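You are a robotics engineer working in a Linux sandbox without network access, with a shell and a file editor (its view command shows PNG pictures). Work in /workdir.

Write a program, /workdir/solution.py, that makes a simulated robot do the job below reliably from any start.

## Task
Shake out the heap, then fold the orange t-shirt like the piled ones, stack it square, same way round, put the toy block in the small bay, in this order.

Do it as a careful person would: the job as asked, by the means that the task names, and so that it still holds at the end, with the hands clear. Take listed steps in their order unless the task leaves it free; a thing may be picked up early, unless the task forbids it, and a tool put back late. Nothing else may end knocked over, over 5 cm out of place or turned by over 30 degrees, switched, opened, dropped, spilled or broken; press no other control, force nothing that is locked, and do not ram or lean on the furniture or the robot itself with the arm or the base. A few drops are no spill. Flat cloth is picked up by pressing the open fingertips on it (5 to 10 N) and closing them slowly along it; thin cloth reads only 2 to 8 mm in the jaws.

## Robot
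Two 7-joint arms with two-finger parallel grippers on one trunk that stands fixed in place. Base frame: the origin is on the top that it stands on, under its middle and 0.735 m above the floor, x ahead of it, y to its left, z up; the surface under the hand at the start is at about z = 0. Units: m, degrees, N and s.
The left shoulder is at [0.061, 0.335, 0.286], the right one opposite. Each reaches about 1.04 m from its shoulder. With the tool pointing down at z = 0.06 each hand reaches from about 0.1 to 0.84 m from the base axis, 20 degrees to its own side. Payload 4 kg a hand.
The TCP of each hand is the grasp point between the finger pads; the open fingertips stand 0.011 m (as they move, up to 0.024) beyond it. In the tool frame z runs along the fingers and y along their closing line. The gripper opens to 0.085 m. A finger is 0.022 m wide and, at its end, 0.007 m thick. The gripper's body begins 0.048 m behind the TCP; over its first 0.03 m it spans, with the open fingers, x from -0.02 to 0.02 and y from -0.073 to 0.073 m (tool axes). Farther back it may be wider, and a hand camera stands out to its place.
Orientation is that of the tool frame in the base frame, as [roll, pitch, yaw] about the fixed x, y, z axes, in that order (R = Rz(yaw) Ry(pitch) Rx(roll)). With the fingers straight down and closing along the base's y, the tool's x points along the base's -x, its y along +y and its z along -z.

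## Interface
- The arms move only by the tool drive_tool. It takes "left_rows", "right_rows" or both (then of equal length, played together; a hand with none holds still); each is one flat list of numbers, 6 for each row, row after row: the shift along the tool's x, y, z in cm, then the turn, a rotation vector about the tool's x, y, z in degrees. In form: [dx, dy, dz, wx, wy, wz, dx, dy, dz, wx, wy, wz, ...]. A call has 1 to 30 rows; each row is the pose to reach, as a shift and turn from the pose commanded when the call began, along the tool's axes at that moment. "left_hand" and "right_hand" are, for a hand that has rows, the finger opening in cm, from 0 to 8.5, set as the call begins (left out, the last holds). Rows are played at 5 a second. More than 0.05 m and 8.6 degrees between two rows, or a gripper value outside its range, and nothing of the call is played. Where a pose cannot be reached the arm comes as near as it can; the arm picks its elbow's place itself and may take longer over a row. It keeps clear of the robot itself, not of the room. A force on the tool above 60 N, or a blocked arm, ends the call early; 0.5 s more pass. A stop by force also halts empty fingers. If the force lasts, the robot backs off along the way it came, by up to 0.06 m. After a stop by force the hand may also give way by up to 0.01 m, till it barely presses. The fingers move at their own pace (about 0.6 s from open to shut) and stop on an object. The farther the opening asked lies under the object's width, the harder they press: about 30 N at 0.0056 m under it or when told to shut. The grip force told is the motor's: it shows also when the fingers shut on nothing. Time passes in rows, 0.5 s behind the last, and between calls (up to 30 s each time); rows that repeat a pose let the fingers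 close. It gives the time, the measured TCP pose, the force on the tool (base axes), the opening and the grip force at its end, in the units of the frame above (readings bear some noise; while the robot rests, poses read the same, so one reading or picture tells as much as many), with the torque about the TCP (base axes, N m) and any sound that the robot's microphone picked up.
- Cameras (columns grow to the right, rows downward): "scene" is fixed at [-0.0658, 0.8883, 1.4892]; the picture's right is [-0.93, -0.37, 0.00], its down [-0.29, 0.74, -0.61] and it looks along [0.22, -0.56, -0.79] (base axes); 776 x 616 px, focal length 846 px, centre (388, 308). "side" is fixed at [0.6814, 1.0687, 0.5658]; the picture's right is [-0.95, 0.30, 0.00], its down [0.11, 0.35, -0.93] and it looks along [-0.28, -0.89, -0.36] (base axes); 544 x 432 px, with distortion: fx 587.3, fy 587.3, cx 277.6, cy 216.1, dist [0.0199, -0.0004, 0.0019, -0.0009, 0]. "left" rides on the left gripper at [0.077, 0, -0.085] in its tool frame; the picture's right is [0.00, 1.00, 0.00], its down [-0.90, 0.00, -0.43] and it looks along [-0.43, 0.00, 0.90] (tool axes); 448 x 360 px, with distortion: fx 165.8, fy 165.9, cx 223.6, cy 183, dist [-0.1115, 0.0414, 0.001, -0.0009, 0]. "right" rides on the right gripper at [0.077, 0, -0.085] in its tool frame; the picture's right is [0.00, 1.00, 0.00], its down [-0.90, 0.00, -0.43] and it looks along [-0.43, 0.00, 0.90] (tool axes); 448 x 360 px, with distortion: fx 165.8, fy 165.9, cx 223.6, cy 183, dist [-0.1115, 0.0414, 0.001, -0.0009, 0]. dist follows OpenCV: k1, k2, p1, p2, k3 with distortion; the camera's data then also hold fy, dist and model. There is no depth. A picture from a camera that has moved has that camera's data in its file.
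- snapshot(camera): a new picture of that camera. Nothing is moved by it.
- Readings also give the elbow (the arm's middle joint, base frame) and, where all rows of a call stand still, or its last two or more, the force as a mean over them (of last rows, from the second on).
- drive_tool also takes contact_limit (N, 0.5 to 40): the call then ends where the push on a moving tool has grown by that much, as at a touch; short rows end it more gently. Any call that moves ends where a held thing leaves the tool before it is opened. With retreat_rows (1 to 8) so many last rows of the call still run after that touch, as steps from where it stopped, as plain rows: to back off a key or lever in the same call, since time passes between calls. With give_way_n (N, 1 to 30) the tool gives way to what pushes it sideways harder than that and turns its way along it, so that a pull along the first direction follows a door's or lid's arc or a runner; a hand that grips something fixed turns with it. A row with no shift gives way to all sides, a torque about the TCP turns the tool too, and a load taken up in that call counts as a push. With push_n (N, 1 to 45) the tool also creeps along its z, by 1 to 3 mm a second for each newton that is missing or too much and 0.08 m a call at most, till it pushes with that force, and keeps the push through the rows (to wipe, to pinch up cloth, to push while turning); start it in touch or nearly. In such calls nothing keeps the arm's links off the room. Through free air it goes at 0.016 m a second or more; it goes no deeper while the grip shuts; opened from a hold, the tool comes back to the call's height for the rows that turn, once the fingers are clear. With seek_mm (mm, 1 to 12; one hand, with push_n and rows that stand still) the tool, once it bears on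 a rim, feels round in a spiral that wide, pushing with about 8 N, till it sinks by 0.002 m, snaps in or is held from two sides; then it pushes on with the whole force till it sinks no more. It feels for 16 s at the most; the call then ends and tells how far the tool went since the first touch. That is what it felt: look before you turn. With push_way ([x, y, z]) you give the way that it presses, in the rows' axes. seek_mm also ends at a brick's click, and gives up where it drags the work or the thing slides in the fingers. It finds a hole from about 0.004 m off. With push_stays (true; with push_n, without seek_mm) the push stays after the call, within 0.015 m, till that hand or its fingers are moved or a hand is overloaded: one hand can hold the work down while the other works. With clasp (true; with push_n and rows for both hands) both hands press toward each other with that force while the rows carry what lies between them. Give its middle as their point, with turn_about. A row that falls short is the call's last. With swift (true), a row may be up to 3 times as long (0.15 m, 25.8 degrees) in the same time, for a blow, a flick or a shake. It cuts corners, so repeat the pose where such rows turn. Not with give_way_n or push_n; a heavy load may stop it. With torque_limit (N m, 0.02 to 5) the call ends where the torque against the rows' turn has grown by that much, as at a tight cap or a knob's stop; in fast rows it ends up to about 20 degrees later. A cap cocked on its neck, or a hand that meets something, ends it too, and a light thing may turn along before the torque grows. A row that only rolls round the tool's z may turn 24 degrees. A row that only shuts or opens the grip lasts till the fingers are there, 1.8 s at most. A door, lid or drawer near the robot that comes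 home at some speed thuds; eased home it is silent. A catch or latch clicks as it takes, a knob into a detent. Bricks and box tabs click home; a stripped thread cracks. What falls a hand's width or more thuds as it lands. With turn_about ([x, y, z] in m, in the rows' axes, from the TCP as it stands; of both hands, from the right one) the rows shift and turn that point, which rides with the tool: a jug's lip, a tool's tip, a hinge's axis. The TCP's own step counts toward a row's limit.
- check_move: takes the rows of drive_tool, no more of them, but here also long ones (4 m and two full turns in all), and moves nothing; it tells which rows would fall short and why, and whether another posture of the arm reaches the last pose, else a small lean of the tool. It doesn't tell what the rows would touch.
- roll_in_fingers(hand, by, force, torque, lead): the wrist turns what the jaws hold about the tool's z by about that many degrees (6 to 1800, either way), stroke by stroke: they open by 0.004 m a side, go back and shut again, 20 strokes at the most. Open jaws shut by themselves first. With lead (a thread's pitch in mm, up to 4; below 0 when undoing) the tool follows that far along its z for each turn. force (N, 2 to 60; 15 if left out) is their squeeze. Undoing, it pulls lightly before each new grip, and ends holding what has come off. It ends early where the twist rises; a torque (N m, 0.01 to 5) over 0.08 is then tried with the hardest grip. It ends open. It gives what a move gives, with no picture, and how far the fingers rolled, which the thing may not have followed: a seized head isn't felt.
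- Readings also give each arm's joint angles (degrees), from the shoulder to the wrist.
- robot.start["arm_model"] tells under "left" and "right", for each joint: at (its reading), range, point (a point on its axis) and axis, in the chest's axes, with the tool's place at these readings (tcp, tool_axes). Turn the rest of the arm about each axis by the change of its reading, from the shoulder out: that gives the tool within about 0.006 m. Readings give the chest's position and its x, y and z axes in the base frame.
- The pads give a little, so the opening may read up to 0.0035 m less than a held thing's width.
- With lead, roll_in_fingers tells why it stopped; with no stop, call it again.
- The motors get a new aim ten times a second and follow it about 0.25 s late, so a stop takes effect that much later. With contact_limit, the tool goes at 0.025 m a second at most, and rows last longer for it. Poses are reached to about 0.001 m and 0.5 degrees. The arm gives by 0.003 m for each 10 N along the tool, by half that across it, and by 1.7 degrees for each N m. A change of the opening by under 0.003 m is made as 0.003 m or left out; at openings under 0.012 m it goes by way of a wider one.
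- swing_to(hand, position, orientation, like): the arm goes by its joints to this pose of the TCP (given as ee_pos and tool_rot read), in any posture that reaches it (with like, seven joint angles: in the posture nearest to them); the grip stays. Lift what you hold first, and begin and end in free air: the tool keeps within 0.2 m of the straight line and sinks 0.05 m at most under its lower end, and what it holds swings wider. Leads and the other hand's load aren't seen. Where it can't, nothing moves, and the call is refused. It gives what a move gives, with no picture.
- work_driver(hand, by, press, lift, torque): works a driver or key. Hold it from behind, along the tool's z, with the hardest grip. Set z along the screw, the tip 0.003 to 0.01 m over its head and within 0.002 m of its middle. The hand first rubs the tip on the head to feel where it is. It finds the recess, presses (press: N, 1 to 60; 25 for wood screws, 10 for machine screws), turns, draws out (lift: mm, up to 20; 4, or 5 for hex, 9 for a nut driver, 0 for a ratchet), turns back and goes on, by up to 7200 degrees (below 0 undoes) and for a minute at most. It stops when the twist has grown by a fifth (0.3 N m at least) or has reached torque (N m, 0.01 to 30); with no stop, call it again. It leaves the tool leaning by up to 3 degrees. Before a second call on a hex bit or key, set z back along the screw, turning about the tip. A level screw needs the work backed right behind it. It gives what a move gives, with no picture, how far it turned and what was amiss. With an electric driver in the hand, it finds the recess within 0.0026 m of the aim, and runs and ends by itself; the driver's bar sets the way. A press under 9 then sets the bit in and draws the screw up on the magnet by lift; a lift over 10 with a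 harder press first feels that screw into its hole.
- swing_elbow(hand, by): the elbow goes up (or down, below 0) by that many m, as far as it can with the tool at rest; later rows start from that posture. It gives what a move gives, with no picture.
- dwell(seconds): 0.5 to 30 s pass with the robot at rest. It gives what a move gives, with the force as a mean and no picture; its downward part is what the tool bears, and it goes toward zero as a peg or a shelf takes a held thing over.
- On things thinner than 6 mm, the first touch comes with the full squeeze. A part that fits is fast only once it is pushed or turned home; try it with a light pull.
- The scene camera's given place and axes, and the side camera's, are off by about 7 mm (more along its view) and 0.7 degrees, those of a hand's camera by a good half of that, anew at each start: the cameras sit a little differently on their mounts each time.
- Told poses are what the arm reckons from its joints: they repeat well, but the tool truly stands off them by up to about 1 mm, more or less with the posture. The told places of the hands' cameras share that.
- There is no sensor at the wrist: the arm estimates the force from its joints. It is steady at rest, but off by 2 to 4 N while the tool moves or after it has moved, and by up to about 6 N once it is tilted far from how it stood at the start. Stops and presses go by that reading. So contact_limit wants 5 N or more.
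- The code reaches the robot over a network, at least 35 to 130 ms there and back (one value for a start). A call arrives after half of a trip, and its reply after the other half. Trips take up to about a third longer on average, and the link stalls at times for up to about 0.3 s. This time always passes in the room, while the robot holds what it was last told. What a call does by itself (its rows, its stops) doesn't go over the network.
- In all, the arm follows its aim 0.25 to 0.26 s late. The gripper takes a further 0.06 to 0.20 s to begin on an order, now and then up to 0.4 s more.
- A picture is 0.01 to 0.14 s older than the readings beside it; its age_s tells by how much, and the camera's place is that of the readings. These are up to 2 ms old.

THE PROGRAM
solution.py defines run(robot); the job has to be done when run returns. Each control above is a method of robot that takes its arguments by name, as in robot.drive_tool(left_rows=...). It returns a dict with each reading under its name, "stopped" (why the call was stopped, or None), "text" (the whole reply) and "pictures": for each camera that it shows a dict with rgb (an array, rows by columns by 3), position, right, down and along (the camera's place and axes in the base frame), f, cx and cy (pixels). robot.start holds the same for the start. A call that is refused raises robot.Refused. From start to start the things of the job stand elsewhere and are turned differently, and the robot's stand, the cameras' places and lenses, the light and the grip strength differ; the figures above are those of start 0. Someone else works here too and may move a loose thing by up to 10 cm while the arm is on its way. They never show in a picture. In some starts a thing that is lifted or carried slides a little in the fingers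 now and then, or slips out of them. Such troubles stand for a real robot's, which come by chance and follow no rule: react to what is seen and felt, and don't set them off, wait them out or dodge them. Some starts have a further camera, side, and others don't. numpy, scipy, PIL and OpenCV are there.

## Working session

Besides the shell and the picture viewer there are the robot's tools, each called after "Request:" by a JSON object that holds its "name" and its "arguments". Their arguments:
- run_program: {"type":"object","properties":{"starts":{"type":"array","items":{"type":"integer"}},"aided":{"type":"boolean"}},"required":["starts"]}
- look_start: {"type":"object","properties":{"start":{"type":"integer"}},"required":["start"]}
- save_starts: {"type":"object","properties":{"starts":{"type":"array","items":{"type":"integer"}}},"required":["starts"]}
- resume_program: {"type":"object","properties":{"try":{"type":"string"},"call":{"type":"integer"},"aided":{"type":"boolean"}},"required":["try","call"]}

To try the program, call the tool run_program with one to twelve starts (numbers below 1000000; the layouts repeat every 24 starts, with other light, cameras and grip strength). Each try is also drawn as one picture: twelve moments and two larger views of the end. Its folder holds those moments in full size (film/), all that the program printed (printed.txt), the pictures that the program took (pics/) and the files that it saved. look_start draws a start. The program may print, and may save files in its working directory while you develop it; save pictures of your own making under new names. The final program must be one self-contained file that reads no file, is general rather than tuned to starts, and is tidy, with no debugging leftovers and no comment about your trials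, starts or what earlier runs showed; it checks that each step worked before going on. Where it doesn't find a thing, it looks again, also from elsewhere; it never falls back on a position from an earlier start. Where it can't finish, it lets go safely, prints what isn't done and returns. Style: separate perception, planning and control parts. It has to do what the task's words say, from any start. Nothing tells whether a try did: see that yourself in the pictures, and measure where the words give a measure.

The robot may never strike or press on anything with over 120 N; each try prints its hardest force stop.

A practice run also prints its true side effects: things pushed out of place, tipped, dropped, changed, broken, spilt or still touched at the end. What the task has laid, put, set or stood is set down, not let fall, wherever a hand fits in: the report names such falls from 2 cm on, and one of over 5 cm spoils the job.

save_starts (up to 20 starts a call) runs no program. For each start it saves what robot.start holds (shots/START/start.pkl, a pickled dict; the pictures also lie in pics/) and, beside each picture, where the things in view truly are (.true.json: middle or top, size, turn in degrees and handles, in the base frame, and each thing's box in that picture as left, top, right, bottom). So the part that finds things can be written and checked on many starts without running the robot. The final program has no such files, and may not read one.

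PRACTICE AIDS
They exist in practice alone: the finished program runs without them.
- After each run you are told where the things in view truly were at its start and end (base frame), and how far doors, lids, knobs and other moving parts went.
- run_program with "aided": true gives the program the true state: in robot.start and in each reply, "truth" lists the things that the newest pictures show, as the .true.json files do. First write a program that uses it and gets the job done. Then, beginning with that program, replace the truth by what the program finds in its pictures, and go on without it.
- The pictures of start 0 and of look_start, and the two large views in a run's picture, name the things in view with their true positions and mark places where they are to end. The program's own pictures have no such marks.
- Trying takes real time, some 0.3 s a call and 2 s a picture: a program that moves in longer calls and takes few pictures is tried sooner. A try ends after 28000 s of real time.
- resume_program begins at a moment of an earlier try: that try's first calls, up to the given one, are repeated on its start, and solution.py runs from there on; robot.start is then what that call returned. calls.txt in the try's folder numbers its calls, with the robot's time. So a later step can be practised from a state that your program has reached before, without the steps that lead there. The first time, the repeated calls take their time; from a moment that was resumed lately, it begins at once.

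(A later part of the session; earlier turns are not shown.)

```bash
cd /workdir && cat build.sh && wc -l src/*.py exp/*.py && cat src/a_head.py src/b_see.py
```

```text
#!/bin/bash
cd /workdir; cat src/a_head.py src/b_see.py src/c_plan.py src/d_ctl.py src/e_job.py "$@" > solution.py
    70 src/a_head.py
   407 src/b_see.py
   467 src/c_plan.py
   178 src/d_ctl.py
   242 src/e_job.py
   121 exp/base.py
   105 exp/dbg.py
    13 exp/e1.py
    45 exp/e2.py
    63 exp/e3.py
    60 exp/e4.py
   107 exp/job5.py
     2 exp/vary0.py
     7 exp/vary10.py
     4 exp/vary11.py
    23 exp/vary16.py
     4 exp/vary17.py
     4 exp/vary18.py
  1922 total
"""Shake out a t-shirt, fold it, stack it on the pile and put the toy block away.

Parts: geometry, perception (pictures -> places), planning (places -> hand paths),
control (paths -> robot calls) and the job itself. Units are m and degrees.
"""
import contextlib
import itertools
import math
from collections import namedtuple

import cv2
import numpy as np
from scipy.spatial.transform import Rotation

HANDS = ("left", "right")
SIDE = {"left": 1, "right": -1}


class Setback(Exception):
    """A step did not work."""


# ---------------------------------------------------------------- geometry

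def unit(heading):
    return np.array([math.cos(math.radians(heading)), math.sin(math.radians(heading))])


def heading_of(vector):
    return math.degrees(math.atan2(vector[1], vector[0]))


def wrap(angle):
    return (angle + 180) % 360 - 180


class Frame:
    """A place on the table with a heading: 'ahead' runs along it, 'left' across it."""

    def __init__(self, origin, heading):
        self.origin, self.heading = np.array(origin[:2], float), heading
        self.axes = np.array([unit(heading), unit(heading + 90)])

    def at(self, ahead, left=0.0):
        return self.origin + ahead * self.axes[0] + left * self.axes[1]

    def local(self, points):
        return (np.asarray(points)[..., :2] - self.origin) @ self.axes.T


class Box(Frame):
    """A rectangle about its middle, 'length' along the heading."""

    def __init__(self, origin, heading, length, width):
        super().__init__(origin, heading)
        self.length, self.width = length, width

    def corners(self):
        return np.array([self.at(a * self.length / 2, b * self.width / 2)
                         for a, b in ((1, 1), (1, -1), (-1, -1), (-1, 1))])

    def contains(self, points, margin=0.0):
        return (abs(self.local(points)) < (self.length / 2 + margin, self.width / 2 + margin)).all(-1)

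    def facing(self, heading):
        """The same rectangle, described from the side nearest to this heading."""
        quarters = round(wrap(heading - self.heading) / 90)
        size = (self.width, self.length) if quarters % 2 else (self.length, self.width)
        return Box(self.origin, wrap(self.heading + 90 * quarters), *size)


# -------------------------------------------------------------- perception

# Colours as ranges of log(red/green) and log(green/blue), with the table top as white.
ORANGE = ((0.36, 1.4), (0.36, 1.4))
TEAL = ((-0.9, -0.36), (-0.06, 0.14))
TRAY_WOOD = ((0.04, 0.24), (0.13, 0.45))
BLOCK_WOOD = ((0.12, 1.5), (0.14, 0.6))
TABLE_GREY = ((-0.07, 0.07), (-0.08, 0.09))
PACKETS = (((0.6, 1.4), (-0.1, 0.25)), ((0.03, 0.27), (0.58, 1.3)),
           ((-0.8, -0.35), (0.2, 0.45)), ((-0.6, -0.25), (-0.5, -0.25)))
LETTER_RED = 0.29

PILE_TOP, TRAY_RIM, BLOCK_SIZE, PACKET_MIDDLE = 0.047, 0.018, 0.04, 0.03
BODY_WIDTH, SHOULDER_GRIP = 0.315, 0.11


class View:
    """One picture, balanced to the table's white, to be read at points of the base frame."""

    def __init__(self, picture, opening=None, offset=(0, 0, 0)):
        self.camera, self.on_hand = picture, opening is not None
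        self.axes = np.array([picture[name] for name in ("right", "down", "along")], float)
        self.position = picture["position"] + offset @ self.axes
        image = cv2.GaussianBlur(picture["rgb"].astype(np.float32), (0, 0), 0.7) + 4
        self.clear = np.ones(image.shape[:2], np.float32)
        if opening is not None:
            row, column = np.indices(self.clear.shape)
            below = row - picture["cy"] - 5
            self.clear[(below > 0) & (abs(column - picture["cx"]) < 22 + 700 * opening + 1.25 * below)] = 0
        pixels = image[self.clear > 0][::7]
        light = pixels.mean(1)
        pale = (np.ptp(pixels, axis=1) < 0.3 * pixels.max(1)) & (light > np.percentile(light, 45))
        self.image = image / np.median(pixels[pale] if pale.any() else pixels, axis=0)

    def project(self, points):
        camera, rays = self.camera, (points - self.position) @ self.axes.T
        depth = np.maximum(rays[..., 2], 1e-3)
        x, y = rays[..., 0] / depth, rays[..., 1] / depth
        k1, k2, p1, p2, k3 = camera.get("dist", np.zeros(5))
        r2 = np.minimum(x * x + y * y, 25)
        gain = 1 + r2 * (k1 + r2 * (k2 + r2 * k3))
        x, y = (x * gain + 2 * p1 * x * y + p2 * (r2 + 2 * x * x),
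                y * gain + 2 * p2 * x * y + p1 * (r2 + 2 * y * y))
        return (np.clip(camera["cx"] + camera["f"] * x, -9, 9999).astype(np.float32),
                np.clip(camera["cy"] + camera.get("fy", camera["f"]) * y, -9, 9999).astype(np.float32))


def mount_offset(view, tcp, tool):
    """How far a hand's camera sits off its told place, in its own axes, judged by the wide open fingers."""
    face, inside, end = 0.0128, 0.0425, -0.0277
    along, across = end + np.linspace(0.0012, 0.028, 9), inside + np.array([0.001, 0.003, 0.005])
    light = list(itertools.product([face], across, along))
    dark = [*itertools.product(face - np.array([0.0015, 0.005]), [inside], along),
            *itertools.product([face], across, (end - 0.001, end - 0.003))]
    marks = np.vstack([np.multiply(light + dark, (1, sign, 1)) for sign in (1, -1)])
    pattern = np.tile([1] * len(light) + [-1] * len(dark), 2)
    pattern = (pattern - pattern.mean()) / pattern.std()
    grey, offset = np.log(view.image.mean(2)), np.zeros(3)
    for step, count in ((0.0015, 10), (0.0003, 6)):
        offsets = offset + step * np.array(list(itertools.product(range(-count, count + 1), repeat=3)))
        seen = cv2.remap(grey, *view.project(tcp + (marks - offsets[:, None]) @ tool.T), cv2.INTER_LINEAR)
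        match = (seen * pattern).mean(1) / (seen.std(1) + 0.02)
        offset = offsets[match.argmax()]
    return view.axes @ tool @ offset * (match.max() > 0.7)


class Grid:
    """Square cells over a box on the table; rows run ahead and columns to the left."""

    def __init__(self, box, cell):
        self.box, self.cell = box, cell
        ahead, left = np.meshgrid(np.arange(-box.length / 2, box.length / 2, cell),
                                  np.arange(-box.width / 2, box.width / 2, cell), indexing="ij")
        self.points = box.origin + np.dstack([ahead, left]) @ box.axes

    def index(self, points):
        cells = (self.box.local(points) + (self.box.length / 2, self.box.width / 2)) / self.cell
        cells = np.clip(np.rint(cells).astype(int), 0, np.array(self.points.shape[:2]) - 1)
        return cells[..., 0], cells[..., 1]

    def disc(self, radius):
        size = 2 * round(radius / self.cell) + 1
        return cv2.getStructuringElement(cv2.MORPH_ELLIPSE, (size, size))

    def morph(self, mask, operation, radius):
        return cv2.morphologyEx(mask.astype(np.uint8), operation, self.disc(radius)) > 0

    def around(self, mask, width):
        return self.morph(mask, cv2.MORPH_DILATE, width) & ~self.morph(mask, cv2.MORPH_DILATE, 0.012)

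    def blobs(self, mask, smallest, largest=10.0):
        """The connected parts of a mask with an area in this range, the largest first."""
        count, labels, stats, _ = cv2.connectedComponentsWithStats(mask.astype(np.uint8))
        areas = stats[:, cv2.CC_STAT_AREA] * self.cell ** 2
        return [labels == k for k in sorted(range(1, count), key=lambda k: -areas[k])
                if smallest <= areas[k] <= largest]

    def outline(self, mask):
        contours, _ = cv2.findContours(mask.astype(np.uint8), cv2.RETR_EXTERNAL, cv2.CHAIN_APPROX_NONE)
        cells = max(contours, key=len)[:, 0]
        return self.points[cells[:, 1], cells[:, 0]]


class Plan:
    """What a view shows of a level plane, seen from straight above."""

    def __init__(self, view, grid, height):
        u, v = view.project(np.dstack([grid.points, np.full(grid.points.shape[:2], height)]))
        self.seen = cv2.remap(view.clear, u, v, cv2.INTER_LINEAR) > 0.99
        colour = np.log(cv2.remap(view.image, u, v, cv2.INTER_LINEAR, borderValue=(1, 1, 1)))
        self.red, self.yellow = colour[..., 0] - colour[..., 1], colour[..., 1] - colour[..., 2]
        self.light = np.exp(colour.max(2))

    def coloured(self, colour):
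        (red_low, red_high), (yellow_low, yellow_high) = colour
        return ((self.red > red_low) & (self.red < red_high)
                & (self.yellow > yellow_low) & (self.yellow < yellow_high) & (self.light > 0.1))

    def bare(self):
        return self.coloured(TABLE_GREY) & (self.light > 0.42)


TABLE_GRID = Grid(Box((0.45, 0), 0, 1.2, 1.9), 0.004)


def agreed(plans, masks):
    """The cells that are set in every plan that sees them: tall things lose their smear."""
    seen = np.any([plan.seen for plan in plans], axis=0)
    return seen & np.all([mask | ~plan.seen for plan, mask in zip(plans, masks)], axis=0)


def bounding_box(points):
    middle, size, angle = cv2.minAreaRect(points.astype(np.float32))
    return Box(middle, angle, *size)


def edge(points, frame, start, end):
    """The line (offset, slope) that bounds the points ahead of the frame, over a stretch across it."""
    ahead, left = frame.local(points).T
    stations = np.linspace(start, end, 13)
    near = [ahead[abs(left - station) < 0.004] for station in stations]
    if sum(len(part) > 0 for part in near) < 7:
        raise Setback("an edge is not in sight")
    across, reach = np.array([(station, part.max()) for station, part in zip(stations, near) if len(part)]).T
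    first, second = np.triu_indices(len(across), 3)
    slope = np.median((reach[second] - reach[first]) / (across[second] - across[first]))
    return np.median(reach - slope * across), slope


def fitted_box(points, heading):
    """The rectangle through the middle stretches of an outline's four sides."""
    box = bounding_box(points).facing(heading)
    for _ in range(2):
        spans = (0.36 * box.width, 0.36 * box.length) * 2
        sides = [edge(points, Frame(box.origin, box.heading + 90 * k), -span, span) for k, span in enumerate(spans)]
        (front, left, back, right), slopes = np.array(sides).T
        turn = math.degrees(math.atan(np.average(slopes, weights=np.square(spans))))
        box = Box(box.at((front - back) / 2, (left - right) / 2), box.heading - turn, front + back, left + right)
    return box


def find_back_wall(views):
    """The row of packets along the back wall, as a frame that faces the wall."""
    spots = []
    for view in views:
        plan = Plan(view, TABLE_GRID, PACKET_MIDDLE)
        for colour in PACKETS:
            mask = TABLE_GRID.morph(plan.coloured(colour) & (plan.light > 0.3), cv2.MORPH_OPEN, 0.008)
            spots += [TABLE_GRID.points[blob].mean(0) for blob in TABLE_GRID.blobs(mask, 0.0009, 0.009)]
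    spots = np.array([spot for spot in spots if spot[0] > 0.25])
    best = spots[:0]
    for one, other in itertools.combinations(spots, 2):
        if np.linalg.norm(one - other) > 0.15:
            row = spots[abs(Frame(one, heading_of(other - one)).local(spots)[:, 1]) < 0.02]
            best = max(best, row, key=len)
    if len(best) < 3:
        return None
    normal = np.linalg.svd(best - best.mean(0))[2][1]
    return Frame(best.mean(0), heading_of(normal * np.sign(normal @ best.mean(0))))


def spot(views, colour, ground):
    """Roughly where cloth of this colour lies on that ground, even if it is partly hidden."""
    spots = []
    for view in views:
        plan = Plan(view, TABLE_GRID, 0.04)
        for blob in TABLE_GRID.blobs(TABLE_GRID.morph(plan.coloured(colour) & plan.seen, cv2.MORPH_OPEN, 0.008), 0.004):
            share = plan.coloured(ground)[TABLE_GRID.around(blob, 0.06) & plan.seen].mean()
            if share > 0.2:
                spots.append((share * blob.sum(), TABLE_GRID.points[blob].mean(0)))
    return max(spots, key=lambda item: item[0])[1] if spots else None


def find_cloth(views, grid, height):
    """The cells that the orange shirt covers."""
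    plans = [Plan(view, grid, height) for view in views]
    mask = grid.morph(agreed(plans, [plan.coloured(ORANGE) for plan in plans]), cv2.MORPH_CLOSE, 0.004)
    blobs = grid.blobs(mask, 0.012)
    return blobs[0] if blobs else None


def collar_strength(view, box, height):
    """How much seam shows in the middle of the box's front end."""
    grid = Grid(Box(box.at(box.length / 2 - 0.045), box.heading, 0.05, 0.09), 0.002)
    light = np.log(Plan(view, grid, height).light)
    return np.abs(cv2.GaussianBlur(light, (0, 0), 1) - cv2.GaussianBlur(light, (0, 0), 4)).mean()


def find_pile(view):
    """The top shirt of the pile, heading for its collar, if the view shows all of it."""
    plan = Plan(view, TABLE_GRID, PILE_TOP)
    for blob in TABLE_GRID.blobs(plan.coloured(TEAL) & plan.seen, 0.02, 0.07):
        rim = TABLE_GRID.morph(blob, cv2.MORPH_DILATE, 0.036) & ~blob
        if plan.seen[rim].all() and plan.coloured(TRAY_WOOD)[rim].mean() > 0.2:
            grid = Grid(Box(TABLE_GRID.points[blob].mean(0), 0, 0.4, 0.4), 0.002)
            points = grid.outline(grid.blobs(Plan(view, grid, PILE_TOP - 0.008).coloured(TEAL), 0)[0])
            rough = bounding_box(points)
            pile = fitted_box(points, rough.heading + (0 if rough.length > rough.width else 90))
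            return max(pile, pile.facing(pile.heading + 180), key=lambda box: collar_strength(view, box, PILE_TOP))
    return None


def find_tray(view, pile):
    """The tray that the pile lies in, heading for its small bay."""
    grid = Grid(Box(pile.origin, pile.heading, 0.56, 0.4), 0.002)
    plan = Plan(view, grid, TRAY_RIM)
    mask = grid.morph(plan.coloured(TRAY_WOOD) | plan.coloured(TEAL) | plan.coloured(ORANGE), cv2.MORPH_CLOSE, 0.012)
    blobs = grid.blobs(grid.morph(mask, cv2.MORPH_OPEN, 0.01), 0.05)
    if not blobs:
        raise Setback("the tray is not in sight")
    tray = fitted_box(grid.outline(blobs[0]), pile.heading)
    return tray.facing(heading_of(tray.origin - pile.origin))


def block_colour(view, grid, height, tray):
    """The cells that show the block's wood, leaving out those in line with the tray."""
    plan = Plan(view, grid, height)
    mask = plan.coloured(BLOCK_WOOD) & plan.seen
    if tray:
        eye, above = view.position[:2], view.position[2]
        mask &= ~tray.contains(eye + (grid.points - eye) * (above - TRAY_RIM) / (above - height), 0.005)
    return plan, mask


def find_block(views, wall, tray):
    """The toy block on the bare table, from the view that looks down on it most steeply."""
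    found = []
    for view in views:
        plan, mask = block_colour(view, TABLE_GRID, BLOCK_SIZE, tray)
        for blob in TABLE_GRID.blobs(TABLE_GRID.morph(mask, cv2.MORPH_OPEN, 0.008), 0.0009, 0.005):
            middle = TABLE_GRID.points[blob].mean(0)
            lettered = np.percentile(plan.red[blob], 90) > LETTER_RED
            alone = plan.bare()[TABLE_GRID.around(blob, 0.03)].mean() > (0.4 if tray else 0.55)
            if lettered and alone and wall.local(middle)[0] < -0.08:
                offset = view.position[:2] - middle
                found.append((np.linalg.norm(offset) / view.position[2], view, middle))
    if not found:
        return None
    _, view, middle = min(found, key=lambda item: item[0])
    grid = Grid(Box(middle, 0, 0.14, 0.14), 0.001)
    (_, top), (low, foot) = (block_colour(view, grid, height, tray) for height in (BLOCK_SIZE, 0.004))
    mask = grid.morph(top & (foot | ~low.seen), cv2.MORPH_CLOSE, 0.003)
    blobs = grid.blobs(grid.morph(mask, cv2.MORPH_OPEN, 0.003), 0.0005)
    return bounding_box(grid.outline(blobs[0])) if blobs else None


def block_is_in(view, bay):
    grid = Grid(Box(bay.origin, bay.heading, 0.044, 0.21), 0.002)
    plan = Plan(view, grid, BLOCK_SIZE)
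    return ((plan.red > LETTER_RED) & plan.seen).sum() * grid.cell ** 2 > 0.00025


def free_room(views, cloth, solids):
    """For each cell of the table, how far it is to the nearest thing that is not the shirt."""
    plans = [Plan(view, TABLE_GRID, 0.0) for view in views]
    taken = agreed(plans, [~plan.bare() & ~plan.coloured(ORANGE) for plan in plans])
    taken &= ~TABLE_GRID.morph(cloth, cv2.MORPH_DILATE, 0.03)
    taken = TABLE_GRID.morph(taken, cv2.MORPH_OPEN, 0.008)
    for box in solids:
        taken |= box.contains(TABLE_GRID.points)
    return cv2.distanceTransform((~taken).astype(np.uint8), cv2.DIST_L2, 5) * TABLE_GRID.cell


def cloth_outline(views, near, height):
    grid = Grid(Box(near, 0, 0.84, 0.84), 0.002)
    mask = find_cloth(views, grid, height)
    if mask is None:
        raise Setback("the shirt is not in sight")
    return grid.outline(mask)


def tip_of(outline, heading, near=None):
    """The point of an outline, or of its part near a place, that sticks out farthest along a heading."""
    points = outline if near is None else outline[np.linalg.norm(outline - near, axis=1) < 0.03]
    if not len(points):
        raise Setback("a sleeve is not where it was")
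    reach = points @ unit(heading)
    return points[reach > reach.max() - 0.003].mean(0)


def find_sleeves(views, near, heading):
    """The two corners that stick out of the heap farthest from each other, each seen from its own side."""
    hull = cv2.convexHull(cloth_outline(views.values(), near, 0.005).astype(np.float32))[:, 0]
    spans = np.linalg.norm(hull[:, None] - hull, axis=2)
    left = max(np.unravel_index(spans.argmax(), spans.shape), key=lambda k: hull[k] @ unit(heading + 90))
    far = hull[spans[left] > spans.max() - 0.015]
    across = heading_of(hull[left] - far.mean(0))
    corners = {"left": (across, hull[left]), "right": (across + 153, far[(far @ unit(across + 90)).argmax()])}
    return {hand: tip_of(cloth_outline([views[hand]], near, 0.003), *corners[hand]) for hand in HANDS}


def flap_edge(view, crease, left):
    """Where the shoulder seam of a flap that lies folded over a crease shows as a dark line, if it does."""
    grid = Grid(Box(crease.at(0.09, left), crease.heading, 0.2, 0.07), 0.001)
    light = np.log(Plan(view, grid, 0.005).light)
    dark = np.clip(cv2.GaussianBlur(light, (0, 0), 6) - cv2.GaussianBlur(light, (0, 0), 1.2), -0.06, 0.06)
    depth, slope, across = np.meshgrid(np.arange(0.055, 0.13, 0.001), np.arange(0.15, 0.75, 0.05),
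                                       np.linspace(-0.03, 0.03, 31), indexing="ij")
    lines = crease.origin + np.stack([depth - slope * across * np.sign(left), left + across], -1) @ crease.axes
    darkness = dark[grid.index(lines)].mean(2).max(1)
    return crease.at(depth[darkness.argmax(), 0, 0], left) if darkness.max() > 0.03 else None


def find_seams(views, crease):
    """Both shoulder seams of a shirt whose top lies folded over a crease, if both show."""
    seams = {hand: flap_edge(views[hand], crease, 0.01 + SHOULDER_GRIP * SIDE[hand]) for hand in HANDS}
    return None if any(seam is None for seam in seams.values()) else seams


class Shape:
    """An outline, measured in a frame."""

    def __init__(self, outline, frame):
        self.frame, self.local = frame, frame.local(outline)

    def reach(self, axis, sign, station):
        near = self.local[abs(self.local[:, 1 - axis] - station) < 0.006, axis] * sign
        if not len(near):
            raise Setback("the shirt is out of shape")
        return sign * near.max()

    def back(self, left):
        """Where the outline's back end is, at a place across it."""
        return self.reach(0, -1, left)

    def side(self, sign, ahead):
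        """Where the outline's left (+1) or right (-1) side is, at a place along it."""
        return self.reach(1, sign, ahead)

    def cuff(self, sign):
        """The outer end of a sleeve."""
        upper = self.local[self.local[:, 0] < self.local[:, 0].min() + 0.2]
        reach = upper[:, 1] * sign
        return np.array([upper[reach > reach.max() - 0.015, 0].mean(), sign * reach.max()])

    def neck(self):
        """How far to the left the notch of the collar lies."""
        body = self.local[abs(self.local[:, 1]) < 0.12]
        hull = cv2.convexHull(body.astype(np.float32))
        top = body[(body[:, 0] < body[:, 0].min() + 0.05) & (abs(body[:, 1]) < 0.075)]
        depth = np.array([cv2.pointPolygonTest(hull, point.tolist(), True) for point in top])
        if not len(top) or depth.max() < 0.006:
            return 0.0
        return np.average(top[:, 1], weights=np.maximum(depth - 0.4 * depth.max(), 0))


class Sleeves(Shape):
    """A shirt that has been laid down, however well. Its frame stands between the cuffs and heads for the hem."""

    def __init__(self, outline, heading):
        self.tips = {hand: tip_of(outline, heading + 110 * SIDE[hand]) for hand in HANDS}
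        across = self.tips["left"] - self.tips["right"]
        super().__init__(outline, Frame(self.tips["right"] + across / 2, heading_of(across) - 90))
        self.apart = np.linalg.norm(across) > 0.33 and abs(wrap(self.frame.heading - heading)) < 35
        self.shoulders_out = self.local[abs(self.local[:, 1]) < 0.12, 0].min() < -0.05


class Spread(Shape):
    """A shirt that lies spread out. Its frame stands mid-hem and heads from the collar to the hem."""

    def __init__(self, outline, heading):
        reach = Frame((0, 0), heading).local(outline)
        lower = reach[reach[:, 0] > reach[:, 0].max() - 0.15, 1]
        frame = Frame(Frame((0, 0), heading).at(reach[:, 0].max(), (lower.min() + lower.max()) / 2), heading)
        for _ in range(3):
            hem, hem_slope = edge(outline, frame, -0.11, 0.11)
            left, left_slope = edge(outline, Frame(frame.origin, frame.heading + 90), 0.04, 0.16)
            right, right_slope = edge(outline, Frame(frame.origin, frame.heading - 90), -0.16, -0.04)
            left, right = left + 0.1 * left_slope, right - 0.1 * right_slope
            turn = math.degrees(math.atan((2 * hem_slope + left_slope + right_slope) / 4))
            frame = Frame(frame.at(hem, (left - right) / 2), frame.heading - turn)
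        super().__init__(outline, frame)
        self.width = left + right
        self.length, slope = edge(outline, Frame(frame.origin, frame.heading + 180), -0.11, 0.11)
        self.top = Frame(frame.at(-self.length), frame.heading - math.degrees(math.atan(slope)))

    def shoulders(self):
        """Where to pinch the two shoulders, equally far from the middle between the cuffs."""
        middle = (self.cuff(1)[1] + self.cuff(-1)[1]) / 2
        places = {hand: middle + SHOULDER_GRIP * SIDE[hand] for hand in HANDS}
        return {hand: (self.back(left), left) for hand, left in places.items()}

    def is_even(self, sleeves, length):
        """Whether the body has its full width and at least this length, and lies square to the sleeves."""
        return (abs(self.width - BODY_WIDTH) < 0.03 and self.length > length
                and abs(wrap(self.frame.heading - sleeves.frame.heading)) < 12)
```

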